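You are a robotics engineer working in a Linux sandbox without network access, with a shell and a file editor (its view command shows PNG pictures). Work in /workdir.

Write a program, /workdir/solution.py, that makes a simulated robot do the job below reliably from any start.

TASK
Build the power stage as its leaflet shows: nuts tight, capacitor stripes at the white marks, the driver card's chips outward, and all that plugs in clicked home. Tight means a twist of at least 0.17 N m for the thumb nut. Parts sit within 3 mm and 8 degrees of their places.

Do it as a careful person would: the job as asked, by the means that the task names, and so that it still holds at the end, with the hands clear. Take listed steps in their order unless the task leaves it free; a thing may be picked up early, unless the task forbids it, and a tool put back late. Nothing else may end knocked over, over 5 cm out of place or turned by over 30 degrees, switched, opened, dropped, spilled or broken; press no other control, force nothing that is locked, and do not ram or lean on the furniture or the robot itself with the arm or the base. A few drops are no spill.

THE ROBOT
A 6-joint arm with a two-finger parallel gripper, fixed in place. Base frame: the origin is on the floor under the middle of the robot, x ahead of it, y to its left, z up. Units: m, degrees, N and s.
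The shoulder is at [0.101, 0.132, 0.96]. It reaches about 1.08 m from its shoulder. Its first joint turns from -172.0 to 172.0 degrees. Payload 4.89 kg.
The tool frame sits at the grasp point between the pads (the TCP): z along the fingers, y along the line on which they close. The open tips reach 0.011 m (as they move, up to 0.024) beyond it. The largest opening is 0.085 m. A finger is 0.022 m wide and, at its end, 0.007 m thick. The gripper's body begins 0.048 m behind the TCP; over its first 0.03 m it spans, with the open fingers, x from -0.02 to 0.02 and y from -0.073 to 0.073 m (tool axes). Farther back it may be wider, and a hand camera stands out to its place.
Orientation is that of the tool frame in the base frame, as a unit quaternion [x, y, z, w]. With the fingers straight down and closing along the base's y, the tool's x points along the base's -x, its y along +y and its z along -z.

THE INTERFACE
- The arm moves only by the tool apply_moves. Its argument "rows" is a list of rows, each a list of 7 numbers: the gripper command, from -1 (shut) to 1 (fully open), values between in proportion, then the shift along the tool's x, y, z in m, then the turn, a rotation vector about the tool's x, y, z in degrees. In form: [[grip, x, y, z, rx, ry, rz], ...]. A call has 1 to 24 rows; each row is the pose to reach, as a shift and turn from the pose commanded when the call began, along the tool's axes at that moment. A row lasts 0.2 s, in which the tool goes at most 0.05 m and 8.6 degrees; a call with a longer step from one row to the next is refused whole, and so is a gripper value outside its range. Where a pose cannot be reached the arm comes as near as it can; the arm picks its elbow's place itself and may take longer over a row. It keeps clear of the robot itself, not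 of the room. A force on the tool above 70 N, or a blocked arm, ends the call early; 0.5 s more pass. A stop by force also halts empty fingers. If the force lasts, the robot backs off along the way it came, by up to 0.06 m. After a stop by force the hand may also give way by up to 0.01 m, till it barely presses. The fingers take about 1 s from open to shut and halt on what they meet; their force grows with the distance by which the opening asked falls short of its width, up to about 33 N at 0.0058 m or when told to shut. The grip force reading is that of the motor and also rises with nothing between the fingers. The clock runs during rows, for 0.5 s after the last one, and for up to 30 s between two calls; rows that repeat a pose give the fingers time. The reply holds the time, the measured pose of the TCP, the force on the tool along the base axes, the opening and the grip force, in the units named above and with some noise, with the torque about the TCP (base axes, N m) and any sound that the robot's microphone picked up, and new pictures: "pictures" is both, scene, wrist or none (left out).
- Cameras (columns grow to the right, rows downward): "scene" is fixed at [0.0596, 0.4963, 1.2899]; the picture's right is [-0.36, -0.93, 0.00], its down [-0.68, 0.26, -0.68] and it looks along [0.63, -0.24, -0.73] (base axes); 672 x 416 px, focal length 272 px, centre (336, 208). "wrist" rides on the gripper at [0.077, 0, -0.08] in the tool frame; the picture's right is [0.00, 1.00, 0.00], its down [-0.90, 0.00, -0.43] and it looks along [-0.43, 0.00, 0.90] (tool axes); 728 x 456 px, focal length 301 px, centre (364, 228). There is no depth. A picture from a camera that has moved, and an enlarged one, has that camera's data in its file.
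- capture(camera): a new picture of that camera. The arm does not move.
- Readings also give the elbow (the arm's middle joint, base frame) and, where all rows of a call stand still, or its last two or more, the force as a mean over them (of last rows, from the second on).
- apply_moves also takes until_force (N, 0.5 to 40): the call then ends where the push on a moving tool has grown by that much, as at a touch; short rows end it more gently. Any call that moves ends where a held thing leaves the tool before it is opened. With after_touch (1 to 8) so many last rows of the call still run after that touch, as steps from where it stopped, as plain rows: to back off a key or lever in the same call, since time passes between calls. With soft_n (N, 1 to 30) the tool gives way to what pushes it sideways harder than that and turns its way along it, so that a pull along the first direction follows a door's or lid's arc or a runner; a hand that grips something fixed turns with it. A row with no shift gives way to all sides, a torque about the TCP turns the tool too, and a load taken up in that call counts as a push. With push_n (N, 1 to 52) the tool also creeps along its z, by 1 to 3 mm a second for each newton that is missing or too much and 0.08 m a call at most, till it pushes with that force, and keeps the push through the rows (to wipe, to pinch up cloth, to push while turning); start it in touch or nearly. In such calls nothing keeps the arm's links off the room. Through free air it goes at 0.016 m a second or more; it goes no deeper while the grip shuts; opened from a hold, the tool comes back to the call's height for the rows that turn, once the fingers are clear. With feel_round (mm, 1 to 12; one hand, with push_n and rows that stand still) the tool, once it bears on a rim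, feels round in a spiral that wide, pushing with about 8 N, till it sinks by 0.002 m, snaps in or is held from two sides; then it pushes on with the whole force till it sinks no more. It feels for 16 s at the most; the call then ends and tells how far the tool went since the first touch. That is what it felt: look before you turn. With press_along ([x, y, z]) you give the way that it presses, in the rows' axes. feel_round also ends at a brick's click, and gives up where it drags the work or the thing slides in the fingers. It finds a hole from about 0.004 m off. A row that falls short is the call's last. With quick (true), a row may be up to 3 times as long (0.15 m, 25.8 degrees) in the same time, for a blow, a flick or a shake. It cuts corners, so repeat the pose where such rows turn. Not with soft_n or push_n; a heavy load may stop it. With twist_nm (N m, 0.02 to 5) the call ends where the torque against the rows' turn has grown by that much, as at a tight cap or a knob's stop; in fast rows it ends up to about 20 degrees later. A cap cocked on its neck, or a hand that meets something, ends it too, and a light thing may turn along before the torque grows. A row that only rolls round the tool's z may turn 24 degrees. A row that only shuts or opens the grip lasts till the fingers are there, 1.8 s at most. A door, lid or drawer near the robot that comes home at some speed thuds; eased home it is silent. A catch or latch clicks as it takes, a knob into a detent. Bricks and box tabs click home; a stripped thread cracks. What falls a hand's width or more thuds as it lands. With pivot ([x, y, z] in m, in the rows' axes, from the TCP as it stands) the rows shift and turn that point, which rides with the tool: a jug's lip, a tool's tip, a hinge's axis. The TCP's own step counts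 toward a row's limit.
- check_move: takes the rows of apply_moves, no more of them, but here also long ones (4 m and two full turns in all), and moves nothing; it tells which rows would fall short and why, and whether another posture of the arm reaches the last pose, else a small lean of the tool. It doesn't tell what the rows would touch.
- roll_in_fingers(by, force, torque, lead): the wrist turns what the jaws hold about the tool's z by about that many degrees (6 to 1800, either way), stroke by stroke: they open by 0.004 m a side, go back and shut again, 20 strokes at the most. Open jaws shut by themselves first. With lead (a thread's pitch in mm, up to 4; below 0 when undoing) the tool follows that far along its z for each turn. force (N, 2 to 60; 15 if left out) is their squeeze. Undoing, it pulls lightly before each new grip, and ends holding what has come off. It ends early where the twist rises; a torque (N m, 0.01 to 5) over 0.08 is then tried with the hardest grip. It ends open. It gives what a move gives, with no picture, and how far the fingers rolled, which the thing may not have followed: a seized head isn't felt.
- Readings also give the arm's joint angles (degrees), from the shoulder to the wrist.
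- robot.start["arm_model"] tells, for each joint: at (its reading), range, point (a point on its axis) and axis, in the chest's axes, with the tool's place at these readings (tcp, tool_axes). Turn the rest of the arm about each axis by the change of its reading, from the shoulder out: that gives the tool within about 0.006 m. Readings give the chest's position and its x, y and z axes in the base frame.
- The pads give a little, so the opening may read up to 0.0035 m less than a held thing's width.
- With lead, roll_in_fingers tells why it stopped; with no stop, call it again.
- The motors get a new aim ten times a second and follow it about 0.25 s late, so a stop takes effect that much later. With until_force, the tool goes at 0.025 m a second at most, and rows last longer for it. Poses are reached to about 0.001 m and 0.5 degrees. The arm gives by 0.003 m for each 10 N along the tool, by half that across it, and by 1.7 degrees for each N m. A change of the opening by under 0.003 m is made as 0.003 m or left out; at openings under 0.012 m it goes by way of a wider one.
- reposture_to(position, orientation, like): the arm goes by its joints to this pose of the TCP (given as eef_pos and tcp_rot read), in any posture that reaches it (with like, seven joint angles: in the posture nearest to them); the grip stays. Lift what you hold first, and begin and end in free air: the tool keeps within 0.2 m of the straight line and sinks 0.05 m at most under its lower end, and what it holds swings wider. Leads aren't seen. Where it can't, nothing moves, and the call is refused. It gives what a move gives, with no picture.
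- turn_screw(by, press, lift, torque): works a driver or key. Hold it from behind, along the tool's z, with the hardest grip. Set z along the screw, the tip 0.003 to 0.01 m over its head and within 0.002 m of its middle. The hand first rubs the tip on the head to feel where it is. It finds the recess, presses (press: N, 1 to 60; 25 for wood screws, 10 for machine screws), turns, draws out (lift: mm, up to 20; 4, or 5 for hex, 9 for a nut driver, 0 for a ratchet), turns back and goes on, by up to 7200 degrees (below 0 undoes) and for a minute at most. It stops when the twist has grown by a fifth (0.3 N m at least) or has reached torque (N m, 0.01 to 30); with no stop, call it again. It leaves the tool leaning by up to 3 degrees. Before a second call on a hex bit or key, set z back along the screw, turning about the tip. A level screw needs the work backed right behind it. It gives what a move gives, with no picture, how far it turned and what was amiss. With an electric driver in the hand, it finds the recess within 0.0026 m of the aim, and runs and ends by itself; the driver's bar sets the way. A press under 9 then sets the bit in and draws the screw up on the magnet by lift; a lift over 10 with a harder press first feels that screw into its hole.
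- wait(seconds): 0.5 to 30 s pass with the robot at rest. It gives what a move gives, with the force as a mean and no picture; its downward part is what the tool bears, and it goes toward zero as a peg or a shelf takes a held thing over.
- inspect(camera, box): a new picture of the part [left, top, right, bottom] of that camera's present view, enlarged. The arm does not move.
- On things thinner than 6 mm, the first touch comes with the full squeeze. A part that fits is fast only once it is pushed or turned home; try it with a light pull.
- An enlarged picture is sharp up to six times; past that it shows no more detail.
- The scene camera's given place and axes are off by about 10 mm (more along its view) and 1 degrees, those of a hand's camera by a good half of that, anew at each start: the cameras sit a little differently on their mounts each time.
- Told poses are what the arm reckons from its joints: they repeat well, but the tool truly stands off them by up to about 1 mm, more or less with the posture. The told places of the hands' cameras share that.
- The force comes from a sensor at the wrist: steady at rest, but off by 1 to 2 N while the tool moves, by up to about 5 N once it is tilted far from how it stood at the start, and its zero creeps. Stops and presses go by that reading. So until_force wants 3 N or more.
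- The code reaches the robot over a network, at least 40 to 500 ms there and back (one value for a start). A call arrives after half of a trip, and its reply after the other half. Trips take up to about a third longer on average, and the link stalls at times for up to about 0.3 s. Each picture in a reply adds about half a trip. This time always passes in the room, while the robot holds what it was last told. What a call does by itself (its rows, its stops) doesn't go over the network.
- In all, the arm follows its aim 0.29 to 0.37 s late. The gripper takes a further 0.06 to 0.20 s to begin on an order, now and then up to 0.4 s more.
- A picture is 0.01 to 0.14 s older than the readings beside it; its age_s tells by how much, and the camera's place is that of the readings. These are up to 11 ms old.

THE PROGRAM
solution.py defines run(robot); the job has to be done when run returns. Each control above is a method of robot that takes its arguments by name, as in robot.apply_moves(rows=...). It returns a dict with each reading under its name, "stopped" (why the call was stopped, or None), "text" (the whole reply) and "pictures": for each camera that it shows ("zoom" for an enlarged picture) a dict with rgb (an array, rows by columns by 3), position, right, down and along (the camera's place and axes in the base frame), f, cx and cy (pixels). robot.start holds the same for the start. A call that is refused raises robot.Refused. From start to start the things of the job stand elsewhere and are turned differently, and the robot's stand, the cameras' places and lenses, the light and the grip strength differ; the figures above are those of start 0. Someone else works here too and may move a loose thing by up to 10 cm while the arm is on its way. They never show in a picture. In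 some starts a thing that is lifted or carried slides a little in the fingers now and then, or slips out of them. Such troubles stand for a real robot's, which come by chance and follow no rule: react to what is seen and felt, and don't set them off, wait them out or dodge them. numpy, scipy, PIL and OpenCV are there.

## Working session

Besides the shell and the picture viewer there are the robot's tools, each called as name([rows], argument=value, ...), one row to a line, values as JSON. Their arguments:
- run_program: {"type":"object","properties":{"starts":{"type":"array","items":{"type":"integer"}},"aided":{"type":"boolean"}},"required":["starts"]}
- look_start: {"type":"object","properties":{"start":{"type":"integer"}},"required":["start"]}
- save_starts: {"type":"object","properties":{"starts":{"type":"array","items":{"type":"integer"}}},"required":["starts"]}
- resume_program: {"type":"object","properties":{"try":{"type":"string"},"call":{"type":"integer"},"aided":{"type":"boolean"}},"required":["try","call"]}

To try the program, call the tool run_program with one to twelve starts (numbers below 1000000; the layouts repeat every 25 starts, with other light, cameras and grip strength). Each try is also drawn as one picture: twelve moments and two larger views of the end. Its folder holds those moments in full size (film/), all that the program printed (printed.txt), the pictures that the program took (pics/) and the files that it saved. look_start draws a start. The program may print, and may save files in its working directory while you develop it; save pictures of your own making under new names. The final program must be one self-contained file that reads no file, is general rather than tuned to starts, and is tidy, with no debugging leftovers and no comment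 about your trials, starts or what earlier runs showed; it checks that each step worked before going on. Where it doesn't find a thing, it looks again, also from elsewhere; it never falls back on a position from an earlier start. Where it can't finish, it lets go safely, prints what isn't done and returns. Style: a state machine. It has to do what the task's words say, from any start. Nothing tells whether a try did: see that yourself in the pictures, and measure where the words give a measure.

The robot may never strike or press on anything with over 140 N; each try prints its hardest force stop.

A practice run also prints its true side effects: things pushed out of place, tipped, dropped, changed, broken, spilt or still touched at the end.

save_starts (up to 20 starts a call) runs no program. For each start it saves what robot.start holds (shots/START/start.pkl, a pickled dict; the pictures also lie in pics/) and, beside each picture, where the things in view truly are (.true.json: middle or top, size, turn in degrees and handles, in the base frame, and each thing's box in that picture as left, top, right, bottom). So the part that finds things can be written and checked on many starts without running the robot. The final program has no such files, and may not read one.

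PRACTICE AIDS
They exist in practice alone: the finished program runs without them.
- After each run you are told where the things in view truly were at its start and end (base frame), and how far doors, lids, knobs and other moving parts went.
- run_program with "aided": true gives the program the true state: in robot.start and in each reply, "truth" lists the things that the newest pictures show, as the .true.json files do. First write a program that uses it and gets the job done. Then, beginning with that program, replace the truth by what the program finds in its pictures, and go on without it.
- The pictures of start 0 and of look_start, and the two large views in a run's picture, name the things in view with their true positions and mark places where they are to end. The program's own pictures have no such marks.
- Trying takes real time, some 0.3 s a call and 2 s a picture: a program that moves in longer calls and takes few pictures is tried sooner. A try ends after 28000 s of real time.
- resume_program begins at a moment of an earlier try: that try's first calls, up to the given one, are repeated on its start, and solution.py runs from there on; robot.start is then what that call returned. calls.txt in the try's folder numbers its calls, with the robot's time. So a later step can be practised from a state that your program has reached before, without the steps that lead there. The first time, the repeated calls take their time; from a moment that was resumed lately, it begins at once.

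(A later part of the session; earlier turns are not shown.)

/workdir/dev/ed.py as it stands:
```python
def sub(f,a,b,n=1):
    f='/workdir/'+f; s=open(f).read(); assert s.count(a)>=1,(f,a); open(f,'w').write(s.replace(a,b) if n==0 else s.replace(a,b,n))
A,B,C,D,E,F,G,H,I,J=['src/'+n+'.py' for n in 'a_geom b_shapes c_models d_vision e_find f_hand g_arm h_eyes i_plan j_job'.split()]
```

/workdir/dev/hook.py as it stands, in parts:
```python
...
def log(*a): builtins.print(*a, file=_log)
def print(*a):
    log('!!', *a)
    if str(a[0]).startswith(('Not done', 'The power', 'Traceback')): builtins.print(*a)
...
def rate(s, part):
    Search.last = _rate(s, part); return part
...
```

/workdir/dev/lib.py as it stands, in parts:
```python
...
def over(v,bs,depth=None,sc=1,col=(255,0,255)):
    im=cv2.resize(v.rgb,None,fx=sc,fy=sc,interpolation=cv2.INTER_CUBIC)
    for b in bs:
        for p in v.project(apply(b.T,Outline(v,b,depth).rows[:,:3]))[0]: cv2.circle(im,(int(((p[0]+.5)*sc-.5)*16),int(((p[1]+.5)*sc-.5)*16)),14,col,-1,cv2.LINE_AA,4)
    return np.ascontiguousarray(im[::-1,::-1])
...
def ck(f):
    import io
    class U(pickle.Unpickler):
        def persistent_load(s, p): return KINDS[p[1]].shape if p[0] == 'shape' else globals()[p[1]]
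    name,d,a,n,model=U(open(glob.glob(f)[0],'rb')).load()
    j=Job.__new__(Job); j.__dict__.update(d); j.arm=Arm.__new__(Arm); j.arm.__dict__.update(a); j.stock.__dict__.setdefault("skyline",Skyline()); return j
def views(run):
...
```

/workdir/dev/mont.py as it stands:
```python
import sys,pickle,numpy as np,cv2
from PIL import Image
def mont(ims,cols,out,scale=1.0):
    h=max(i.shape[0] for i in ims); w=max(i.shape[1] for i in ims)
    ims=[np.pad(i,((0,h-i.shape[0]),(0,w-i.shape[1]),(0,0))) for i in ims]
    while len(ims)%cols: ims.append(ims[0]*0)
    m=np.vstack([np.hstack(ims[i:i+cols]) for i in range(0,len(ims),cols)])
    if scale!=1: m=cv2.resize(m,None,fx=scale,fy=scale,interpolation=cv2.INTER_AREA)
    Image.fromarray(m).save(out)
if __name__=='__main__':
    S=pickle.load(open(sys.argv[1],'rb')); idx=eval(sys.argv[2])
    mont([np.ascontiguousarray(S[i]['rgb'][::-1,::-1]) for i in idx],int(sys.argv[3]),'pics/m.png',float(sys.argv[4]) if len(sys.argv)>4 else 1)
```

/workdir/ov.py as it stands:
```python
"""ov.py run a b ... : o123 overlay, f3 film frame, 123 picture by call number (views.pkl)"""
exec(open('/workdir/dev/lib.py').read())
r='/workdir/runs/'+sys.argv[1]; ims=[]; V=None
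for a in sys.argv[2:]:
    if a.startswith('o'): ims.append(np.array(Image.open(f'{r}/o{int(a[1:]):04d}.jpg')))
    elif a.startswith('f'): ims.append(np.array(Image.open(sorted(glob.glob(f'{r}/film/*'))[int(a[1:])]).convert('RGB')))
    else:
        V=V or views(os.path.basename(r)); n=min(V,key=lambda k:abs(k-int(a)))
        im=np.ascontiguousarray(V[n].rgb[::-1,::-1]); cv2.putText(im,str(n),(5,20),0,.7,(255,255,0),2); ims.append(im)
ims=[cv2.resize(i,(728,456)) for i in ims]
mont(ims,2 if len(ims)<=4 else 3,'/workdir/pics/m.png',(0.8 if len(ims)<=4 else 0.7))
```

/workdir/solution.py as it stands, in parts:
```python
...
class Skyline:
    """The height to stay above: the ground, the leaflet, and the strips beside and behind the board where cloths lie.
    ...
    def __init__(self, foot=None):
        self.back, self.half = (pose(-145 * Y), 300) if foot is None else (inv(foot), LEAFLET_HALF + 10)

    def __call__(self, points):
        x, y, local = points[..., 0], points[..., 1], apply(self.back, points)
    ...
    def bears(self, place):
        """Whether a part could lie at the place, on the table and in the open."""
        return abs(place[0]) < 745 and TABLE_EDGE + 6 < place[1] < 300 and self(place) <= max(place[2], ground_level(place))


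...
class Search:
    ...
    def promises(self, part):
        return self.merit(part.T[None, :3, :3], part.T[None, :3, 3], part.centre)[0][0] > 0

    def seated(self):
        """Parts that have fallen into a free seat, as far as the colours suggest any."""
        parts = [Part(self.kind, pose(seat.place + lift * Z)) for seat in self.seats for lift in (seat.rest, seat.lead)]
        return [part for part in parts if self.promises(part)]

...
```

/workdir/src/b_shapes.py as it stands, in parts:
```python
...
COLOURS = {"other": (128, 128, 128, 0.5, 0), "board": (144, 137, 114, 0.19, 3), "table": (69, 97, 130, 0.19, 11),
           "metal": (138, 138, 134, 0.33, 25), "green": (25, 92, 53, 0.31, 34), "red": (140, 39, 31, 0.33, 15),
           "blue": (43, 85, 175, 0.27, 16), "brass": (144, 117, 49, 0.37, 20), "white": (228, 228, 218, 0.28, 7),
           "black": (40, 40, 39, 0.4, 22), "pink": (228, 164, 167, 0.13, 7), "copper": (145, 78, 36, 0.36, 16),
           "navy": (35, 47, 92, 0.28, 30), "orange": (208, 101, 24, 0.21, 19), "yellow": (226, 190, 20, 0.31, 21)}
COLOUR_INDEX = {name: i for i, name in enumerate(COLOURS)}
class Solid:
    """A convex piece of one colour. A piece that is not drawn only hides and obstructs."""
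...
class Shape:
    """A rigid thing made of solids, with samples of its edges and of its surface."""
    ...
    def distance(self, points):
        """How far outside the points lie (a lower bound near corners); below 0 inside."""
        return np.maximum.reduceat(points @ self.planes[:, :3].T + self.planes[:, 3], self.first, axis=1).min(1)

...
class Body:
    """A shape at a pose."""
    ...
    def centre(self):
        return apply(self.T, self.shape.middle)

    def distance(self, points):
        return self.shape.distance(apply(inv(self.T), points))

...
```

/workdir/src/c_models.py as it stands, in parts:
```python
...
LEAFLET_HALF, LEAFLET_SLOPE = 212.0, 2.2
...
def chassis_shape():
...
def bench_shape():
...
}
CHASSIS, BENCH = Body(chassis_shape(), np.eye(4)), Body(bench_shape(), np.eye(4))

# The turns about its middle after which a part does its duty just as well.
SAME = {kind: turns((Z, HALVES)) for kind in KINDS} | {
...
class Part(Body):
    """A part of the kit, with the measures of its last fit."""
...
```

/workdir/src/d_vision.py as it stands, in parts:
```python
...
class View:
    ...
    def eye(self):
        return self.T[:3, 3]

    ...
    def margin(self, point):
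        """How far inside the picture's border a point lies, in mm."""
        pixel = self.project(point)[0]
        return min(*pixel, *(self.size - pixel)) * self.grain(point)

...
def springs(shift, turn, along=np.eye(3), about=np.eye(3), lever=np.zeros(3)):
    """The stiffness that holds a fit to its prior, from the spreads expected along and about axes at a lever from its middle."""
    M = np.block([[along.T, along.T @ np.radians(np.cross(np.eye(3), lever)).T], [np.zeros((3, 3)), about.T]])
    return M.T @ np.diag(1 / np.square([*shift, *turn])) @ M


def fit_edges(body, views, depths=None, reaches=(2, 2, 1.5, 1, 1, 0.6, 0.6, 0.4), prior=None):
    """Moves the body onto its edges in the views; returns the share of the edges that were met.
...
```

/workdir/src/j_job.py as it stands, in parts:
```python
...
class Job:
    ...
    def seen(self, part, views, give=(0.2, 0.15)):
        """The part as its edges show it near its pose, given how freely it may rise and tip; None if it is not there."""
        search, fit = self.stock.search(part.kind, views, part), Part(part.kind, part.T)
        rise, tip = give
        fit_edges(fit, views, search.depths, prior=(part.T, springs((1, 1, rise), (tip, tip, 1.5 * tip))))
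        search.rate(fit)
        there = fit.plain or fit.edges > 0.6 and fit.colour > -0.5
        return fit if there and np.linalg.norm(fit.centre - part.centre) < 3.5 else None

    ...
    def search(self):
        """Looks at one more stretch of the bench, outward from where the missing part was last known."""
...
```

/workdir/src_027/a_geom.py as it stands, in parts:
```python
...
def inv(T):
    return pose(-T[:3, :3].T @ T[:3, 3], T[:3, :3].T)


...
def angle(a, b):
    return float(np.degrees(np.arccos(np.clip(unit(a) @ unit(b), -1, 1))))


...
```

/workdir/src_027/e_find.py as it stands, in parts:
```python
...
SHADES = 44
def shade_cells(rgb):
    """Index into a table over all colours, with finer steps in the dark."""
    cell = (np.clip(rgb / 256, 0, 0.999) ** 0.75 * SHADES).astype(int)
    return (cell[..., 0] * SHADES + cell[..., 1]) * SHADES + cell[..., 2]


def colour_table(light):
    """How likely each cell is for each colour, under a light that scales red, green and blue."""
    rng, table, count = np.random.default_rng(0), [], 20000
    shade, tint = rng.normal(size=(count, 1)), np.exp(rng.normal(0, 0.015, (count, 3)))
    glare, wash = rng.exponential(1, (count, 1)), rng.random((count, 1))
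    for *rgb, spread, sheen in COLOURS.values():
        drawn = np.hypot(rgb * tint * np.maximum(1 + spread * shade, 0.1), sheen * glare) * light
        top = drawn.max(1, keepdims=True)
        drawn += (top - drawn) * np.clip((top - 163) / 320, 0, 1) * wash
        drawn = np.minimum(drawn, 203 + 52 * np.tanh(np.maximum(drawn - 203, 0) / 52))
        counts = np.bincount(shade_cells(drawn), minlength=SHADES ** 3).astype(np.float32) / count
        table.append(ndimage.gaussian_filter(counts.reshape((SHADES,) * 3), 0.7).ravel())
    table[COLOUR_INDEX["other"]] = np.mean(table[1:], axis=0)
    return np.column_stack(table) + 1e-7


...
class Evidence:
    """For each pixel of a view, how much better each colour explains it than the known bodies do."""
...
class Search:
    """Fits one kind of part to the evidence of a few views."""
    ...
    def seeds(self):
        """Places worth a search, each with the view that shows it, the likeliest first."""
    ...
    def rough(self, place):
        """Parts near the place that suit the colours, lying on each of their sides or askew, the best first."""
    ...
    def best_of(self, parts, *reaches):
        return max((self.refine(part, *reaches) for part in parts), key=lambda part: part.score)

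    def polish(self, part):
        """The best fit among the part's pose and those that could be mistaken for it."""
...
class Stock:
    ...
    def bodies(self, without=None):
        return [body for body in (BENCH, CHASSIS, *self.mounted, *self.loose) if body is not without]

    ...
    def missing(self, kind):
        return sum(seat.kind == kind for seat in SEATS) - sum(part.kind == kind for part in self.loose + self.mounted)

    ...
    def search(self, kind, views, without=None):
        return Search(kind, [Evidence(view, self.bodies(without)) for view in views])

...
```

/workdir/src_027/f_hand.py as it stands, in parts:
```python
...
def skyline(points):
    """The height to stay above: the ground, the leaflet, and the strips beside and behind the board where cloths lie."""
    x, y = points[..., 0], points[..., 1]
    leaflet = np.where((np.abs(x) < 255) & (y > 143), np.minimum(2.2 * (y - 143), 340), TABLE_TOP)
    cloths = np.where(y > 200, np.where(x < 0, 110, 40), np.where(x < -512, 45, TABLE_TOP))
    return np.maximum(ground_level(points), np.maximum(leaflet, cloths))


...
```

View /workdir/pics/m.png

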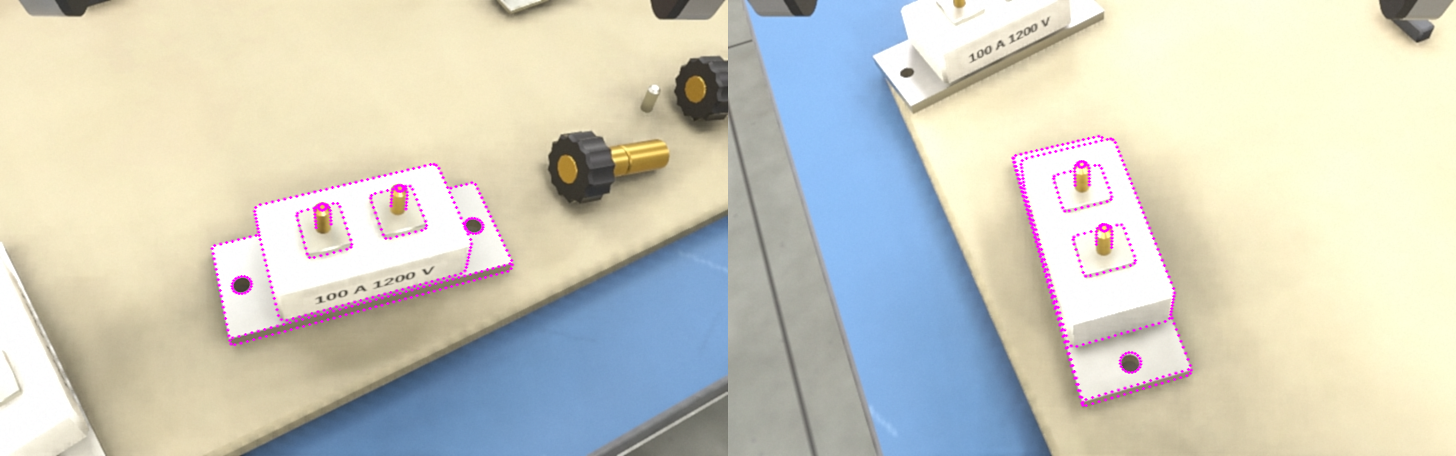

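```bash
cd /workdir && cat > dev/t_marg.py <<'EOF'
import re,glob,numpy as np,collections
D=collections.defaultdict(list); S=collections.defaultdict(list)
for f in sorted(glob.glob('runs/0[234]*_start*/log.txt')):
    if int(f[5:8])<26: continue
    L=open(f).read()
    for m in re.finditer(r'^   ([a-z ]+) \[.*?\] tilt ([\d.]+) e([\d.]+) c([-\d.]+) ->',L,re.M): D[m[1]].append((float(m[3]),float(m[4]),f[5:-8]))
    for m in re.finditer(r'^#\d+ t\d+ (GRASP|CHECK|TIGHTEN) .*\n   seen ([a-z ]+) #\d+ (ok|NO) .* e([\d.]+) c([-\d.]+) a',L,re.M): S[m[1],m[2]].append((float(m[4]),float(m[5]),f[5:-8]+m[3]))
for DD in (D,S):
  for k,v in sorted(DD.items()):
    print(k,len(v),'e',[x[0] for x in sorted(v)[:5]],np.median([x[0] for x in v]),'c',[(x[1],x[0],x[2][-4:]) for x in sorted(v,key=lambda x:x[1])[:4]],np.median([x[1] for x in v]))
EOF
python3 dev/t_marg.py
```

```text
blue bar 76 e [0.78, 0.78, 0.85, 0.86, 0.86] 0.93 c [(2.23, 0.92, 'rt30'), (2.25, 0.89, 'rt30'), (2.28, 1.0, 'rt34'), (2.3, 0.98, 'rt31')] 2.5549999999999997
capacitor 355 e [0.6, 0.61, 0.73, 0.74, 0.75] 0.9 c [(0.49, 0.92, 'rt56'), (1.3, 0.79, 'rt51'), (1.67, 0.83, 'rt51'), (1.67, 0.95, 'rt54')] 2.54
card 97 e [0.83, 0.83, 0.83, 0.83, 0.83] 0.89 c [(0.91, 0.9, 'rt51'), (0.99, 0.85, 'rt35'), (1.01, 0.91, 'rt25'), (1.02, 0.9, 'rt28')] 1.77
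fan 83 e [0.73, 0.75, 0.77, 0.77, 0.77] 0.82 c [(0.56, 0.86, 'rt60'), (0.69, 0.89, 'rt60'), (0.72, 0.81, 'rt60'), (0.77, 0.85, 'rt60')] 2.58
module 132 e [0.65, 0.66, 0.66, 0.68, 0.71] 0.78 c [(0.17, 0.87, 'rt58'), (0.26, 0.79, 'rt38'), (0.45, 0.75, 'rt55'), (0.46, 0.78, 'rt55')] 1.505
nut 215 e [0.84, 0.87, 0.87, 0.88, 0.88] 0.96 c [(2.06, 0.96, 'rt17'), (2.31, 0.88, 'rt41'), (2.34, 0.96, 'rt13'), (2.41, 0.96, 'rt56')] 2.7
plate 115 e [0.8, 0.81, 0.82, 0.82, 0.82] 0.92 c [(1.73, 0.82, 'rt33'), (2.27, 0.91, 'rt51'), (2.4, 0.9, 'rt37'), (2.43, 0.93, 'rt33')] 2.91
red bar 77 e [0.69, 0.73, 0.84, 0.85, 0.85] 0.94 c [(1.88, 0.94, 'rt26'), (2.04, 0.73, 'rt33'), (2.17, 0.92, 'rt44'), (2.26, 0.69, 'rt33')] 2.69
relay 149 e [0.67, 0.73, 0.8, 0.8, 0.82] 0.95 c [(1.9, 0.73, 'rt51'), (1.99, 0.8, 'rt17'), (2.07, 0.97, 'rt43'), (2.09, 0.94, 'rt16')] 2.81
transformer 98 e [0.47, 0.81, 0.81, 0.81, 0.82] 0.9 c [(0.68, 0.83, 'rt51'), (0.93, 0.47, 'rt30'), (2.02, 0.83, 'rt17'), (2.08, 0.88, 'rt11')] 2.64
('CHECK', 'blue bar') 34 e [0.88, 0.89, 0.89, 0.9, 0.9] 0.93 c [(1.83, 0.97, 't0ok'), (1.83, 0.97, '17ok'), (1.86, 0.94, '44ok'), (1.91, 0.96, 't4ok')] 2.5
('CHECK', 'capacitor') 125 e [0.81, 0.83, 0.83, 0.84, 0.84] 0.93 c [(1.21, 0.96, 't1ok'), (1.34, 0.95, '13ok'), (1.53, 0.92, '60ok'), (1.62, 0.84, '51ok')] 2.26
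('CHECK', 'card') 40 e [0.62, 0.69, 0.74, 0.76, 0.76] 0.86 c [(0.95, 0.89, '17ok'), (0.97, 0.76, 't1ok'), (0.98, 0.86, '59ok'), (1.0, 0.76, '41ok')] 1.475
('CHECK', 'fan') 36 e [0.73, 0.76, 0.78, 0.78, 0.79] 0.825 c [(2.42, 0.81, '31ok'), (2.56, 0.76, '35ok'), (2.58, 0.84, '36ok'), (2.6, 0.86, '13ok')] 2.66
('CHECK', 'module') 75 e [0.59, 0.6, 0.61, 0.62, 0.62] 0.74 c [(1.13, 0.63, '39ok'), (1.52, 0.84, '17ok'), (1.56, 0.71, '62ok'), (1.65, 0.63, '31ok')] 2.39
('CHECK', 'nut') 143 e [0.81, 0.82, 0.86, 0.86, 0.87] 0.97 c [(1.13, 0.82, 't1ok'), (1.3, 0.88, '13ok'), (1.66, 0.91, '13ok'), (1.67, 0.97, '41ok')] 2.34
('CHECK', 'plate') 84 e [0.75, 0.81, 0.82, 0.83, 0.87] 0.98 c [(2.61, 0.87, '42ok'), (2.75, 0.98, '27ok'), (2.79, 0.95, '57ok'), (2.81, 0.92, '44ok')] 2.925
('CHECK', 'red bar') 35 e [0.9, 0.9, 0.9, 0.91, 0.91] 0.95 c [(1.96, 0.96, '13ok'), (1.98, 0.95, '16ok'), (2.0, 0.91, '43ok'), (2.02, 0.98, 't1ok')] 2.61
('CHECK', 'relay') 39 e [0.88, 0.89, 0.89, 0.9, 0.91] 0.97 c [(2.01, 0.97, '44ok'), (2.01, 0.93, '53ok'), (2.21, 0.91, '13ok'), (2.23, 0.96, '58ok')] 2.65
('CHECK', 'transformer') 39 e [0.88, 0.88, 0.9, 0.92, 0.92] 0.94 c [(2.02, 0.92, 't1ok'), (2.11, 0.94, '17ok'), (2.16, 0.92, '35ok'), (2.17, 0.88, '42ok')] 2.27
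('GRASP', 'blue bar') 76 e [0.76, 0.76, 0.8, 0.82, 0.84] 0.95 c [(1.09, 0.88, '35ok'), (1.15, 0.97, '35ok'), (1.19, 0.96, '35ok'), (1.31, 0.89, '35ok')] 2.475
('GRASP', 'capacitor') 347 e [0.07, 0.55, 0.6, 0.62, 0.63] 0.9 c [(-3.0, 0.07, '57NO'), (-0.36, 0.77, '32ok'), (-0.28, 0.55, '38NO'), (-0.21, 0.92, '17ok')] 2.2
('GRASP', 'card') 97 e [0.72, 0.73, 0.75, 0.76, 0.77] 0.89 c [(0.89, 0.85, '37ok'), (0.95, 0.76, 't1ok'), (0.95, 0.85, '43ok'), (0.96, 0.82, '34ok')] 2.01
('GRASP', 'fan') 88 e [0.63, 0.7, 0.72, 0.73, 0.77] 0.86 c [(-1.15, 0.96, '60NO'), (-1.12, 0.97, '60NO'), (-1.11, 0.96, '60NO'), (-1.11, 0.97, '60NO')] 2.7
('GRASP', 'module') 117 e [0.0, 0.65, 0.73, 0.73, 0.74] 0.81 c [(-3.0, 0.0, '17NO'), (-1.74, 0.81, '55NO'), (-1.71, 0.79, '55NO'), (-1.7, 0.82, '55NO')] 1.81
('GRASP', 'nut') 214 e [0.89, 0.89, 0.9, 0.9, 0.9] 0.98 c [(1.81, 0.97, 't0ok'), (1.96, 0.99, '16ok'), (2.15, 1.0, '33ok'), (2.18, 0.91, '30ok')] 2.62
('GRASP', 'plate') 115 e [0.79, 0.82, 0.86, 0.88, 0.9] 0.99 c [(1.99, 0.86, '33ok'), (2.05, 0.92, '33ok'), (2.53, 0.79, '33ok'), (2.54, 0.98, '26ok')] 2.95
('GRASP', 'red bar') 78 e [0.82, 0.84, 0.87, 0.87, 0.87] 0.96 c [(1.86, 0.89, '26ok'), (2.25, 0.98, '16ok'), (2.26, 0.93, '18ok'), (2.29, 0.89, '41ok')] 2.67
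('GRASP', 'relay') 149 e [0.0, 0.78, 0.78, 0.8, 0.8] 1.0 c [(-2.81, 0.0, '30NO'), (0.1, 0.96, 't6ok'), (0.22, 0.78, '31ok'), (0.96, 0.97, '62ok')] 2.86
('GRASP', 'transformer') 98 e [0.18, 0.38, 0.8, 0.86, 0.87] 0.95 c [(-1.67, 0.18, '32NO'), (0.72, 0.38, '30NO'), (1.16, 0.9, '51ok'), (1.34, 0.91, '32ok')] 2.575
('TIGHTEN', 'nut') 143 e [0.84, 0.86, 0.87, 0.87, 0.91] 0.98 c [(1.59, 0.87, 't1ok'), (1.7, 0.93, '13ok'), (1.73, 0.87, '35ok'), (1.83, 0.95, '18ok')] 2.46
```

```bash
cd /workdir && sed -n '60,172p' runs/049_start55/log.txt | cut -c1-200 | grep -v "apply_moves {'until_force': \(7\|15\|10\)}\|CHOOSE" | head -90
```

```text
   w33.0 held [ 0. -0. -0.] r[0. 0. 0.] at [-244.97 -139.6    19.5 ]
#81 t193 LIFT module
#82 t195 ALIGN module
!! DROP module ('travel', 0.6321288194554588) [-111.  -45.  119.]
!! ALIGN: dropped on purpose
#87 t204 RECOVER module
#89 t209 SEARCH module
    transformer [ 454. -161.   11.] 94; card [310.  61.  27.] 3; capacitor [240. -85.  17.] 89; capacitor [402.  13.  17.] 94; capacitor [307. -69.  17.] 90; module [-339.  -73.   20.] 1; red bar [ 11
#93 t215 LOCATE module
   module [-340.03  -72.63   19.69] tilt 0.3 e0.75 c1.61 -> w33 o47 0>0 cost 0 goal [-45.   0.  48.]
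#97 t227 GRASP module
   seen module #99 ok d[-0.29  0.61  0.06] r0.0 e0.74 c1.93 a1.45
   w33.0 held [ 0. -0. -0.] r[0. 0. 0.] at [-340.32  -72.02   19.75]
#103 t244 LIFT module
#104 t246 ALIGN module
   sight #106 moved [ 0.22  0.94 -0.02] r[ 0.06 -0.01 -0.04] e0.68
   offset [-0.38  0.18  0.42]
   settle x1 err [-0.49  0.13 -0.45] 0.21
   sight #108 moved [0.19 0.18 0.01] r[ 0.04  0.1  -0.06] e0.68
   offset [-0.41  0.19  0.33]
   settle x3 err [0.48 0.1  0.13] 0.11
#111 t264 INSERT module
   #112 apply_moves {'until_force': 6} p[-43.8    0.62  78.42] F[-0.35 -0.5   0.9 ] w32.8 stopped in row 17: F was asked; the commanded pose now lies on the row's line, as far along as the tool got 
   let go at [-45.01   0.4   48.36] r[  -0.25    0.33 -179.98]
#114 t272 CHECK module
   seen module #115 ok d[0.33 0.79 0.76] r0.1 e0.64 c2.19 a1.55
#115 t272 LOCATE module
   cpu 33
#119 t280 LOCATE module
   cpu 31
   nut [-169.97 -150.14   21.22] tilt 0.3 e0.93 c2.61 -> w24.3 o38 60>30 cost 59 goal [-270.78 -106.76   11.8 ]
#123 t316 GRASP module
   seen nut #125 ok d[ 1.6   0.11 -0.01] r0.0 e0.91 c2.62 a1.18
   w25.0 held [ 0.  0. -0.] r[0. 0. 0.] at [-168.37 -150.03   21.2 ]
#129 t360 LIFT module
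#130 t362 SET_DOWN module
   sight #133 moved [-0.56  0.67  0.14] r[ 0.01 -0.3   0.02] e0.75
   #134 apply_moves {'until_force': 6} p[-235.85 -134.78   35.32] F[-0.28  0.85 -0.8 ] w24.9  
   #135 apply_moves {'until_force': 4} p[-235.64 -135.42   30.12] F[-0.43  0.85 -0.3 ] w24.9 stopped in row 7: F was asked; the commanded pose now lies on the row's line, as far along as the tool got 
   let go at [-271.21 -106.59   12.91] r[100.34   0.37  76.44]
#137 t382 LOCATE module
   module [-184.69  -95.54   21.73] tilt 95.2 e0.78 c0.76 -> w62 o76 46>50 cost 85 goal [-345.  -75.    0.]
#141 t389 GRASP module
   seen module #143 NO d[-0.09  0.44 -0.11] r0.0 e0.81 c-1.40 a1.73
!! The module does not show where it should.
#143 t395 LOCATE module
   module [-184.58  -95.15   21.78] tilt 95.9 e0.78 c0.85 -> w62 o76 46>50 cost 115 goal [-345.  -75.    0.]
#147 t402 GRASP module
   seen module #149 NO d[-0.06  0.1  -0.21] r0.1 e0.82 c-1.41 a1.73
!! The module does not show where it should.
#149 t409 LOCATE module
   module [-184.25  -94.97   21.29] tilt 95.0 e0.78 c0.46 -> w62 o76 45>50 cost 145 goal [-345.  -75.    0.]
#153 t417 GRASP module
   seen module #155 NO d[-0.25  0.12  0.09] r0.1 e0.80 c-1.50 a1.73
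!! The module does not show where it should.
#155 t423 LOCATE module
   module [-184.51  -95.36   21.55] tilt 95.2 e0.76 c0.51 -> w62 o76 46>50 cost 174 goal [-345.  -75.    0.]
#159 t430 GRASP module
   seen module #161 NO d[-0.08  0.33 -0.06] r0.0 e0.82 c-1.66 a1.72
!! The module does not show where it should.
#161 t439 LOCATE module
   module [-184.47  -95.34   21.64] tilt 95.2 e0.74 c0.71 -> w62 o76 46>50 cost 207 goal [-345.  -75.    0.]
#165 t447 GRASP module
   seen module #167 NO d[-0.32  0.36 -0.13] r0.1 e0.82 c-1.35 a1.73
!! The module does not show where it should.
#167 t456 LOCATE module
   module [-184.71  -95.37   21.86] tilt 95.4 e0.77 c0.73 -> w62 o76 46>50 cost 237 goal [-345.  -75.    0.]
#171 t464 GRASP module
   seen module #173 NO d[-0.17  0.36 -0.2 ] r0.0 e0.80 c-1.40 a1.73
!! The module does not show where it should.
#173 t472 LOCATE module
!! The module is not where it was.
#177 t479 SEARCH module
    transformer [ 454. -161.   11.] 94; card [310.  61.  27.] 3; capacitor [240. -85.  17.] 89; capacitor [402.  13.  17.] 94; capacitor [307. -69.  17.] 90; red bar [ 115. -125.   17.] 1; blue bar [ 
#181 t491 LOCATE module
   module [-184.43  -95.3    21.45] tilt 95.2 e0.78 c0.80 -> w62 o76 46>50 cost 266 goal [-345.  -75.    0.]
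#185 t500 GRASP module
   seen module #187 NO d[-0.24  0.25 -0.09] r0.0 e0.82 c-1.70 a1.72
!! The module does not show where it should.
#187 t507 LOCATE module
   module [-184.54  -95.3    22.09] tilt 95.3 e0.80 c1.60 -> w62 o76 46>50 cost 296 goal [-345.  -75.    0.]
#191 t514 GRASP module
   seen module #193 NO d[-0.36  0.25 -0.29] r0.1 e0.81 c-1.74 a1.72
!! The module does not show where it should.
#193 t522 LOCATE module
   module [-184.61  -95.33   21.66] tilt 95.4 e0.78 c0.78 -> w62 o76 46>50 cost 327 goal [-345.  -75.    0.]
#197 t529 GRASP module
   seen module #199 NO d[-0.17  0.2  -0.11] r0.0 e0.80 c-1.46 a1.73
!! The module does not show where it should.
#199 t536 LOCATE module
```

```bash
cd /workdir && sed -n '550,566p' runs/049_start60/log.txt | cut -c1-200; ls runs/049_start60/o*.jpg | tail -12 | head -3; python3 ov.py 049_start55 o143 && cp pics/m.png pics/m1.png
```

```text
!! DROP fan ('travel', 1) [-165.   -0.   92.]
!! ALIGN: dropped on purpose
#614 t1926 RECOVER fan
   #616 apply_moves {'until_force': 15} p[-164.92   -0.13  177.93] F[-1.13  0.43  0.8 ] w0.0  
#616 t1930 CHOOSE fan
#616 t1930 SEARCH fan
    fan [-164.    1.   51.] 44 []
#620 t1937 CHOOSE fan
#620 t1937 LOCATE fan
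   fan [-164.82    0.93   51.86] tilt 44.1 e0.86 c1.67 -> w25 o39 16>30 cost 20 goal [-241.81  -70.26   30.  ]
#624 t1946 GRASP fan
   seen fan #626 NO d[ 0.3  -0.05  0.02] r0.0 e0.96 c-1.02 a1.06
!! The fan does not show where it should.
#626 t1951 LOCATE fan
   fan [-164.54    1.1    51.6 ] tilt 44.2 e0.81 c0.72 -> w25 o39 4>50 cost 29 goal [-240.  -60.   30.]
#630 t1958 GRASP fan
   seen fan #632 NO d[-0.07 -0.2   0.02] r0.1 e0.87 c-1.08 a1.24
runs/049_start60/o0588.jpg
runs/049_start60/o0590.jpg
runs/049_start60/o0626.jpg
```

```bash
cd /workdir && python3 -c "
from PIL import Image
import numpy as np
a=[np.array(Image.open(f).convert('RGB')) for f in ('runs/049_start55/o0143.jpg','runs/049_start60/o0626.jpg')]
Image.fromarray(np.hstack(a)).save('pics/m.png')"
```

```text
(no output)
```

View /workdir/pics/m.png

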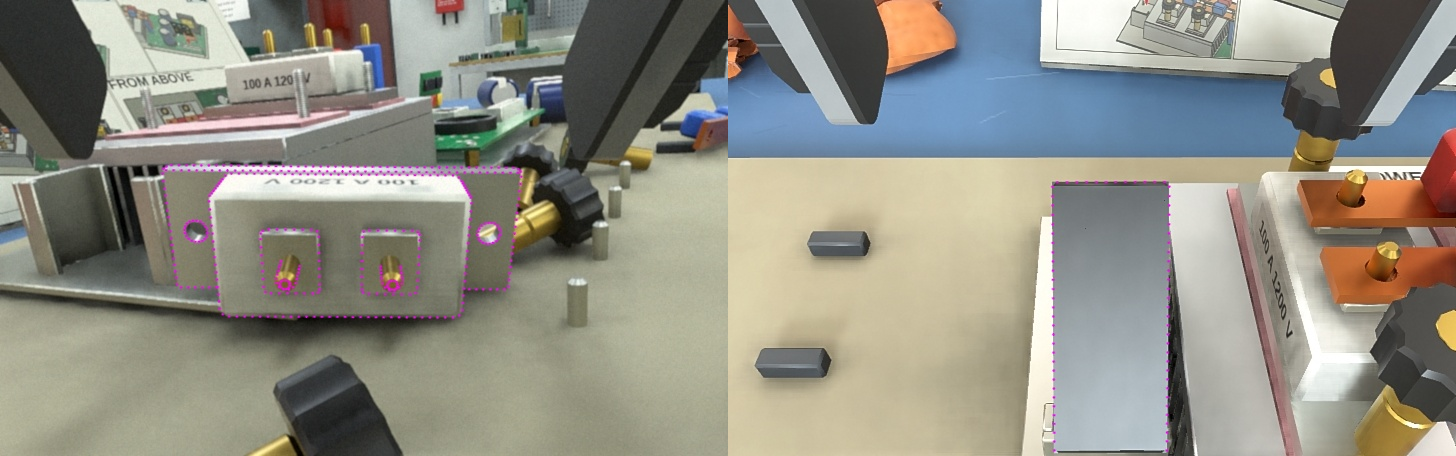

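```bash
cd /workdir && cp -r src src_049 && cat > dev/t_col.py <<'EOF'
"""colour values of true parts under variants of the colour table"""
exec(open('/workdir/dev/lib.py').read())
import re
def make(b,g,share):
    def colour_table(light):
        rng, table, count = np.random.default_rng(0), [], 20000
        shade, tint = rng.normal(size=(count, 1)), np.exp(rng.normal(0, 0.015, (count, 3)))
        glare, wash = rng.exponential(1, (count, 1)), rng.random((count, 1))
        bounce = np.array([0.88, 0.85, 0.74]) ** (b*np.maximum(rng.random((count, 1)) - 1+share, 0)/share)
        sky = np.array([0.9, 1, 1.1]) ** (g*rng.random((count, 1)))
        for name,(*rgb, spread, sheen) in COLOURS.items():
            drawn = np.hypot(rgb * tint * (bounce if name not in('board','table') else 1) * np.maximum(1 + spread * shade, 0.1), sheen * glare * sky) * light
            top = drawn.max(1, keepdims=True)
            drawn += (top - drawn) * np.clip((top - 163) / 320, 0, 1) * wash
            drawn = np.minimum(drawn, 203 + 52 * np.tanh(np.maximum(drawn - 203, 0) / 52))
            counts = np.bincount(shade_cells(drawn), minlength=SHADES ** 3).astype(np.float32) / count
            table.append(ndimage.gaussian_filter(counts.reshape((SHADES,) * 3), 0.7).ravel())
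        table[COLOUR_INDEX["other"]] = np.mean(table[1:], axis=0)
        return np.column_stack(table) + 1e-7
    return colour_table
VAR=[(0,0,.3),(1,1,.3),(1.4,1,.3),(1.4,1,.5),(1.8,1.3,.3)]
def vals(j,p,vs,without):
    out=[]
    for var in VAR:
        globals()['colour_table']=make(*var)
        for v in vs: v.likelihood=None
        f=j.stock.search(p.kind,vs,without).rate(Part(p.kind,p.T)); out.append(f.colour)
    return f.edges,np.array(out)
if __name__=='__main__':
  C=[]
  for f in sorted(glob.glob('runs/0[234]*_start*/log.txt')):
    if int(f[5:8])<26: continue
    L=open(f).read(); r=f[5:-8]
    for m in re.finditer(r'^   ([a-z ]+) \[.*?\] tilt ([\d.]+) e([\d.]+) c([-\d.]+) ->.*\n#(\d+) t\d+ GRASP.*\n   seen [a-z ]+ #(\d+) \w+ .* e([\d.]+) c([-\d.]+) a',L,re.M):
        if float(m[4])<0.9 or float(m[8])<0.3 and float(m[7])>.6: C.append((r,int(m[5]),int(m[6]),m[1]))
  seen={}
  for r,n,k,kind in C:
    if seen.setdefault((r,kind),0)>1: continue
    seen[r,kind]+=1
    V=views(r); j=ck(f'runs/{r}/ck{n:04d}.pkl'); p=j.part; ns=[q for q in sorted(V.keys()) if q<=n][-2:]
    a=vals(j,p,[V[q] for q in ns],p); v=V[k]; q=Part(p.kind,p.T); fit_edges(q,[v],prior=(p.T,springs((1,1,.2),(.15,.15,.2)))); b=vals(j,q,[v],p)
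    print(r,kind,f'{a[0]:.2f}',a[1].round(2),f'{b[0]:.2f}',b[1].round(2))
  for n in (68,72):
    V=views('049_start51'); j=ck(f'runs/049_start51/ck{n:04d}.pkl'); vs=[V[q] for q in sorted(V.keys()) if q>n][:2]; q=Part('module',j.part.T); fit_edges(q,vs); print(vals(j,q,vs,j.part))
EOF
python3 dev/t_col.py
```

```text
026_start0 capacitor 0.97 [2.66 2.63 2.64 2.64 2.64] 0.81 [-0.09  0.6   0.93  1.12  1.03]
026_start1 module 0.84 [0.79 1.16 1.23 1.39 1.27] 0.89 [0.75 1.11 1.14 1.3  1.12]
026_start1 capacitor 0.93 [2.76 2.71 2.72 2.7  2.71] 0.81 [0.07 0.63 0.93 1.08 1.06]
026_start11 capacitor 0.96 [2.83 2.8  2.81 2.82 2.8 ] 0.95 [0.19 0.49 0.74 0.95 0.86]
026_start13 capacitor 0.82 [2.49 2.5  2.51 2.55 2.51] 0.88 [-0.    0.1   0.51  0.75  0.7 ]
026_start17 module 0.66 [0.72 0.95 1.02 1.11 1.04] 0.00 [-3.   -2.96 -2.81 -2.5  -2.72]
026_start17 capacitor 0.80 [2.33 2.3  2.3  2.29 2.29] 0.92 [-0.21 -0.1   0.21  0.35  0.5 ]
026_start6 capacitor 0.95 [2.54 2.58 2.59 2.59 2.59] 0.86 [-0.15 -0.15 -0.14 -0.13 -0.13]
026_start6 relay 0.95 [2.95 2.95 2.95 2.94 2.94] 0.96 [0.1  0.09 0.14 0.   0.04]
027_start26 module 0.83 [0.77 1.11 1.12 1.23 1.11] 0.84 [1.05 1.15 1.2  1.25 1.21]
027_start26 module 0.78 [0.54 0.86 1.22 1.39 1.39] 0.75 [0.25 0.52 0.78 0.97 0.92]
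027_start26 capacitor 0.92 [2.53 2.51 2.51 2.49 2.5 ] 0.75 [0.05 0.34 0.66 0.81 0.8 ]
027_start32 capacitor 0.96 [2.56 2.56 2.58 2.6  2.57] 0.84 [0.27 0.42 0.64 0.79 0.72]
027_start32 capacitor 0.90 [2.8  2.79 2.79 2.8  2.79] 0.77 [-0.36 -0.24  0.16  0.35  0.32]
037_start25 module 0.77 [0.78 1.21 1.41 1.58 1.54] 0.79 [-0.48 -0.12  0.03  0.16  0.06]
037_start27 capacitor 0.86 [2.15 2.22 2.21 2.22 2.21] 0.77 [0.18 0.33 0.32 0.34 0.4 ]
037_start30 capacitor 0.94 [2.85 2.82 2.82 2.84 2.82] 0.88 [0.24 0.6  0.85 1.04 0.92]
037_start31 capacitor 0.97 [2.15 2.21 2.21 2.22 2.23] 0.99 [0.28 0.33 0.34 0.35 0.41]
037_start31 capacitor 0.95 [2.5  2.55 2.56 2.56 2.57] 0.86 [-0.07  0.02  0.02  0.02  0.11]
037_start31 relay 0.98 [2.91 2.91 2.9  2.9  2.9 ] 0.78 [0.22 0.41 0.35 0.38 0.38]
037_start35 capacitor 0.87 [2.73 2.71 2.72 2.74 2.72] 0.84 [0.03 0.33 0.56 0.78 0.64]
037_start36 capacitor 0.97 [2.78 2.73 2.74 2.76 2.74] 0.90 [0.1  0.27 0.54 0.76 0.61]
044_start38 module 0.79 [0.26 0.28 0.28 0.27 0.29] 0.74 [0.15 0.17 0.17 0.15 0.17]
044_start53 fan 0.79 [1.87 1.79 1.8  1.81 1.76] 0.97 [-0.65 -0.69 -0.67 -0.54 -0.77]
044_start53 fan 0.79 [2.02 2.   2.01 2.   1.99] 0.94 [-0.21 -0.13 -0.12 -0.04 -0.22]
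049_start51 transformer 0.83 [0.68 1.04 1.19 1.25 1.23] 0.90 [1.16 1.51 1.6  1.75 1.58]
049_start54 module 0.81 [0.58 0.67 0.69 0.69 0.71] 0.76 [1.6  1.68 1.68 1.69 1.68]
049_start55 module 0.78 [0.76 1.08 1.21 1.33 1.26] 0.81 [-1.4  -0.55 -0.39 -0.29 -0.35]
049_start55 module 0.78 [0.85 1.06 1.12 1.21 1.14] 0.82 [-1.41 -0.54 -0.38 -0.27 -0.33]
049_start55 capacitor 0.88 [2.74 2.71 2.71 2.73 2.71] 0.83 [0.08 0.21 0.44 0.65 0.49]
049_start56 capacitor 0.92 [2.6  2.64 2.65 2.66 2.64] 0.86 [0.19 0.15 0.17 0.19 0.18]
049_start58 module 0.87 [0.17 0.23 0.22 0.21 0.22] 0.79 [0.32 0.36 0.36 0.35 0.36]
049_start60 fan 0.86 [1.67 1.78 1.79 1.83 1.75] 0.96 [-1.02  0.15  0.15  0.27  0.  ]
049_start60 fan 0.81 [0.72 1.25 1.25 1.33 1.17] 0.87 [-1.08 -0.01  0.02  0.15 -0.23]
(0.7135215997695923, array([0.274, 0.539, 0.602, 0.731, 0.594]))
(0.6183603405952454, array([0.395, 0.563, 0.654, 0.763, 0.668]))
```

```bash
cd /workdir && cat > dev/t_false.py <<'EOF'
"""false candidates under a variant of the colour table"""
src=open('/workdir/dev/t_col.py').read().split("if __name__")[0]; exec(src)
colour_table=make(*eval(sys.argv[1])); rng=np.random.default_rng(1); C=[]
for f in sorted(glob.glob('runs/0[34]*_start*/log.txt')):
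    if int(f[5:8])<37 or int(f[5:8])>49: continue
    L=open(f).read(); r=f[5:-8]
    S=[(r,int(m[1]),int(m[2])) for m in re.finditer(r'^#(\d+) t\d+ SEARCH .*\n    .*\n#(\d+) t\d+ CHOOSE.*\n#\d+ t\d+ (SEARCH|LOCATE)',L,re.M)]
    C+=[S[k] for k in rng.permutation(len(S))[:(6 if len(S)>25 else 1)]]
print(len(C),flush=True)
for r,a,b in C:
    V=views(r); vs=[V[q] for q in sorted(V.keys()) if a<q<=b]; j=ck(f'runs/{r}/ck{b:04d}.pkl')
    for kind in ('module','fan','nut','capacitor','card','transformer'):
        s=j.stock.search(kind,vs)
        for place,view in s.seeds()[:(5 if kind in('module','fan') else 2)]:
            if any(p.distance(place[None])[0]<4 for p in j.stock.loose if p.kind==kind): continue
            showing = sorted(s.evidence, key=lambda e: (e.view is not view, -e.view.margin(place)))
            t=Search(kind, showing[:1] + [e for e in showing[1:3] if e.view.margin(place) > -10], j.stock)
            parts=[p for p in t.seated() if np.linalg.norm(p.centre-place)<50]+t.rough(place)
            if not t.promises(parts[0]): continue
            p=t.best_of(parts,(3,3,2,1.5,1,1))
            if p.edges<0.25 or p.colour<0: continue
            p=t.polish(p)
            ok=j.stock.skyline.bears(p.centre) and all(o.distance(p.centre[None])[0]>1 for o in j.stock.loose+j.stock.mounted) and p.area>0.4*p.shape.least_area and not p.sunk
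            if ok and p.edges>0.4: print(r,b,kind,p.centre.round(),f'e{p.edges:.2f} c{p.colour:.2f} a{p.area/p.shape.least_area:.1f}',len(t.views),'PLAIN'*bool(p.plain),j.stock.missing(kind),flush=True)
EOF
(timeout 1500 python3 dev/t_false.py "(0,0,.3)" > /tmp/f0.txt 2>&1 &) ; timeout 570 python3 dev/t_false.py "(1.4,1,.5)" > /tmp/f1.txt 2>&1; cat /tmp/f0.txt; echo; cat /tmp/f1.txt
```

```text
57
037_start25 557 nut [-77. -10.  53.] e0.86 c1.15 a0.6 2 PLAIN 0
037_start25 701 nut [-10.  15.  56.] e0.68 c-0.03 a0.4 2  0
037_start27 66 module [-241. -120.   19.] e0.69 c0.40 a1.7 2  2
037_start27 66 module [-241. -114.   18.] e0.46 c0.56 a1.6 1 PLAIN 2
037_start27 66 module [-360. -140.   18.] e0.77 c0.45 a1.5 1 PLAIN 2
037_start27 66 nut [11. 16. 28.] e0.59 c-0.35 a0.5 2  0
037_start27 66 capacitor [-432. -176.   28.] e0.78 c1.59 a0.5 1 PLAIN 0
037_start31 461 card [318.  60.  27.] e0.64 c0.17 a1.0 2  1
037_start35 228 nut [-114. -137.   21.] e0.84 c2.16 a2.2 2 PLAIN 0
042_start25 621 nut [-158.  -46.   30.] e0.44 c-0.12 a1.1 1  0
043_start33 576 nut [-162.  -19.   22.] e0.42 c0.59 a1.6 2  0
044_start39 627 nut [ -0. -34.  48.] e0.79 c1.80 a0.5 1 PLAIN 0
044_start39 627 nut [-1. 27. 50.] e0.53 c1.18 a0.6 1 PLAIN 0
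044_start39 627 card [ 28. -53.  87.] e0.73 c-0.69 a0.6 1  0
044_start40 269 nut [ 376. -216.    8.] e0.67 c2.38 a0.5 1 PLAIN 0
046_start41 358 fan [-182.  -41.   59.] e0.52 c1.50 a0.6 1 PLAIN 0
046_start41 358 fan [-183.  -37.   39.] e0.45 c1.32 a0.9 1 PLAIN 0
046_start41 358 nut [-190.  -68.   50.] e0.57 c1.31 a0.8 1 PLAIN 0
049_start51 180 nut [139. 148.   1.] e0.66 c0.60 a0.7 1 PLAIN 0
049_start51 180 capacitor [212.  99.  33.] e0.78 c0.07 a0.4 1  0
049_start51 572 nut [ -33. -117.    8.] e0.47 c0.07 a0.5 1  0
049_start52 477 module [-20.  87. 114.] e0.48 c2.29 a0.6 2 PLAIN 0
049_start52 1057 module [ 10. 151.  48.] e0.50 c1.44 a1.6 2 PLAIN 0
049_start52 1057 nut [-169.   38.   17.] e0.40 c1.29 a2.0 2  0
049_start54 391 fan [ 55. -46. 102.] e0.57 c1.03 a0.4 2 PLAIN 0
049_start54 391 nut [ 35. -39.  70.] e0.69 c1.37 a0.7 1 PLAIN 0
049_start54 391 card [ 21. -41.  52.] e0.73 c0.40 a2.2 1 PLAIN 0
049_start55 181 module [-67.  58.  99.] e0.46 c1.45 a2.1 2 PLAIN 0
049_start56 107 nut [-159.  -41.   28.] e0.45 c0.44 a0.9 1  0
049_start56 711 module [159. 155.  24.] e0.75 c1.88 a1.4 1 PLAIN 0
049_start56 652 module [100. 177.  11.] e0.40 c2.39 a3.7 2  0
049_start56 652 module [159. 174.  14.] e0.52 c1.92 a3.4 2 PLAIN 0

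57
037_start25 637 module [-194.   29.   38.] e0.49 c0.08 a0.7 1  0
037_start25 741 nut [-13.  -2.  57.] e0.61 c0.85 a0.5 2 PLAIN 0
037_start25 741 nut [-2. 28. 44.] e0.72 c1.26 a0.4 2 PLAIN 0
037_start25 557 nut [-1. 26. 51.] e0.68 c0.84 a0.4 2 PLAIN 0
037_start27 66 module [-241. -120.   19.] e0.69 c1.11 a1.7 2 PLAIN 2
037_start27 66 module [-243. -120.   17.] e0.69 c0.92 a1.7 1 PLAIN 2
037_start27 66 module [-360. -140.   18.] e0.77 c1.05 a1.5 1 PLAIN 2
037_start31 461 capacitor [ 265. -227.   18.] e0.78 c0.16 a1.1 1  1
037_start31 461 card [311.  60.  25.] e0.69 c1.53 a1.7 2 PLAIN 1
037_start35 228 nut [-114. -137.   21.] e0.83 c2.25 a2.1 2 PLAIN 0
037_start36 172 module [100.   5.  54.] e0.50 c-0.02 a0.6 1  0
044_start38 355 nut [15.  0. 51.] e0.63 c0.38 a0.5 2  0
044_start39 627 nut [ -1. -33.  47.] e0.80 c1.35 a0.6 1 PLAIN 0
044_start39 627 nut [ 2. 26. 53.] e0.56 c0.75 a0.6 1 PLAIN 0
044_start39 627 card [ 18. -56.  75.] e0.72 c0.80 a0.6 1 PLAIN 0
044_start40 269 nut [ 357. -210.   20.] e0.58 c2.55 a0.5 1 PLAIN 0
044_start62 522 card [309.  59.  28.] e0.75 c1.18 a1.3 2 PLAIN 1
046_start41 358 fan [-184.  -41.   51.] e0.53 c1.40 a0.6 1 PLAIN 0
046_start41 358 nut [-189.  -67.   56.] e0.48 c1.48 a0.9 1 PLAIN 0
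046_start41 358 nut [-193.  -23.   52.] e0.58 c1.24 a0.5 1 PLAIN 0
049_start51 180 module [173. 144.   8.] e0.83 c1.68 a0.4 1 PLAIN 2
049_start51 180 capacitor [176. 127.  19.] e0.76 c0.08 a0.4 1  0
049_start52 799 nut [11. 16. 32.] e0.57 c0.38 a0.4 2  1
049_start52 1057 module [  5. 145.  55.] e0.47 c1.98 a1.3 2 PLAIN 0
049_start52 1057 fan [-164.    2.   52.] e0.69 c0.74 a2.8 2 PLAIN 1
049_start52 1057 fan [-164.    2.   52.] e0.69 c0.69 a2.7 2 PLAIN 1
049_start54 391 nut [ 36. -40.  71.] e0.70 c1.30 a0.7 1 PLAIN 0
049_start54 391 capacitor [ -26. -213.   29.] e0.68 c1.71 a0.6 1 PLAIN 0
049_start54 391 card [  5. -27.  47.] e0.82 c0.74 a1.6 1 PLAIN 0
049_start55 181 module [-68.  38. 109.] e0.51 c1.94 a2.1 2 PLAIN 0
049_start56 711 module [162. 164.  14.] e0.58 c1.82 a1.5 1 PLAIN 0
049_start56 652 module [160. 176.  12.] e0.55 c2.17 a3.4 2 PLAIN 0
```

```bash
cd /workdir && cat > /tmp/e.py <<'EOF'
exec(open('/workdir/dev/ed.py').read())
sub(E,'''    """How likely each cell is for each colour, under a light that scales red, green and blue."""
''','''    """How likely each cell is for each colour, under a light that scales red, green and blue.

    Faces in the shade take on the tint of the board, and glare that of the sky.
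    """
''')
sub(E,'''    glare, wash = rng.exponential(1, (count, 1)), rng.random((count, 1))
    for *rgb, spread, sheen in COLOURS.values():
        drawn = np.hypot(rgb * tint * np.maximum(1 + spread * shade, 0.1), sheen * glare) * light
''','''    glare, wash = rng.exponential(1, (count, 1)) * (0.9, 1, 1.1) ** rng.random((count, 1)), rng.random((count, 1))
    shaded = tint * (0.84, 0.8, 0.66) ** np.maximum(rng.uniform(-1, 1, (count, 1)), 0)
    for name, (*rgb, spread, sheen) in COLOURS.items():
        drawn = np.hypot(rgb * (tint if name in ("board", "table") else shaded) * np.maximum(1 + spread * shade, 0.1), sheen * glare) * light
''')
sub(E,'''(inv(foot), LEAFLET_HALF + 10)
''','''(inv(foot), LEAFLET_HALF + 10)
        self.leaflet = [] if foot is None else [Body(LEAFLET, foot)]
''')
sub(E,'''[Evidence(view, self.bodies(without)) for view in views]''','''[Evidence(view, self.bodies(without) + self.skyline.leaflet) for view in views]''')
sub(C,'''CHASSIS, BENCH = Body(chassis_shape(), np.eye(4)), Body(bench_shape(), np.eye(4))
''','''CHASSIS, BENCH = Body(chassis_shape(), np.eye(4)), Body(bench_shape(), np.eye(4))
LEAFLET = Shape([Solid([(s * LEAFLET_HALF, y + z / LEAFLET_SLOPE, z) for s in (-1, 1) for y in (2, 5) for z in (0, 270)], "white")])
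''')
sub(J,'''fit.plain or fit.edges > 0.6 and fit.colour > -0.5''','''fit.plain or fit.edges > 0.6 and fit.colour > -0.5 or fit.edges > 0.72''')
sub('dev/lib.py','''j.stock.__dict__.setdefault("skyline",Skyline());''','''k=j.stock.__dict__.setdefault("skyline",Skyline()); j.stock.skyline=Skyline(inv(k.back) if k.half<300 else None);''')
EOF
python3 /tmp/e.py
cat > dev/t_seek.py <<'EOF'
"""t_seek.py run call kind : repeats a SEARCH offline"""
exec(open('/workdir/dev/lib.py').read())
run,kind=sys.argv[1],sys.argv[3]; V=views(run); ims=[]
for n in eval(sys.argv[2]+','):
    vs=[V[k] for k in sorted(V.keys()) if k>n][:2]; j=ck(f'runs/{run}/ck{n:04d}.pkl'); s=j.stock.search(kind,vs); best=[]
    for place,view in s.seeds()[:8]:
        showing = sorted(s.evidence, key=lambda e: (e.view is not view, -e.view.margin(place)))
        t=Search(kind, showing[:1] + [e for e in showing[1:3] if e.view.margin(place) > -10], j.stock)
        parts=[p for p in t.seated() if np.linalg.norm(p.centre-place)<50]+t.rough(place); pr=t.promises(parts[0])
        p=t.polish(t.best_of(parts,(3,3,2,1.5,1,1))); best+=[p]*bool(p.plain)
        print(n,place.round(),pr,p.centre.round(),f'tilt {angle(p.T[:3,2],Z):.0f} e{p.edges:.2f} c{p.colour:.2f} a{p.area/p.shape.least_area:.1f}',len(t.views),'PLAIN'*bool(p.plain))
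    ims.append(np.hstack([over(v,best) for v in vs]))
Image.fromarray(np.vstack(ims)).save('pics/m.png')
EOF
python3 dev/t_seek.py 049_start51 110 module
```

```text
110 [-259. -162.   15.] True [-250. -171.   43.] tilt 96 e0.80 c1.76 a0.0 1 
110 [-135.   20.   61.] False [-142.   -8.   64.] tilt 84 e0.32 c-0.06 a2.9 2 
110 [-131.  -37.   61.] False [-122.  -38.   78.] tilt 110 e0.19 c0.04 a2.6 2 
110 [-85. -36.  63.] True [-83. -18.  67.] tilt 5 e0.49 c0.38 a3.1 2 
110 [-75.  20.  61.] True [-83. -18.  67.] tilt 5 e0.49 c0.38 a3.3 2 
110 [-82.  44.  61.] False [-83.  23.  60.] tilt 12 e0.18 c-0.02 a3.3 2 
```

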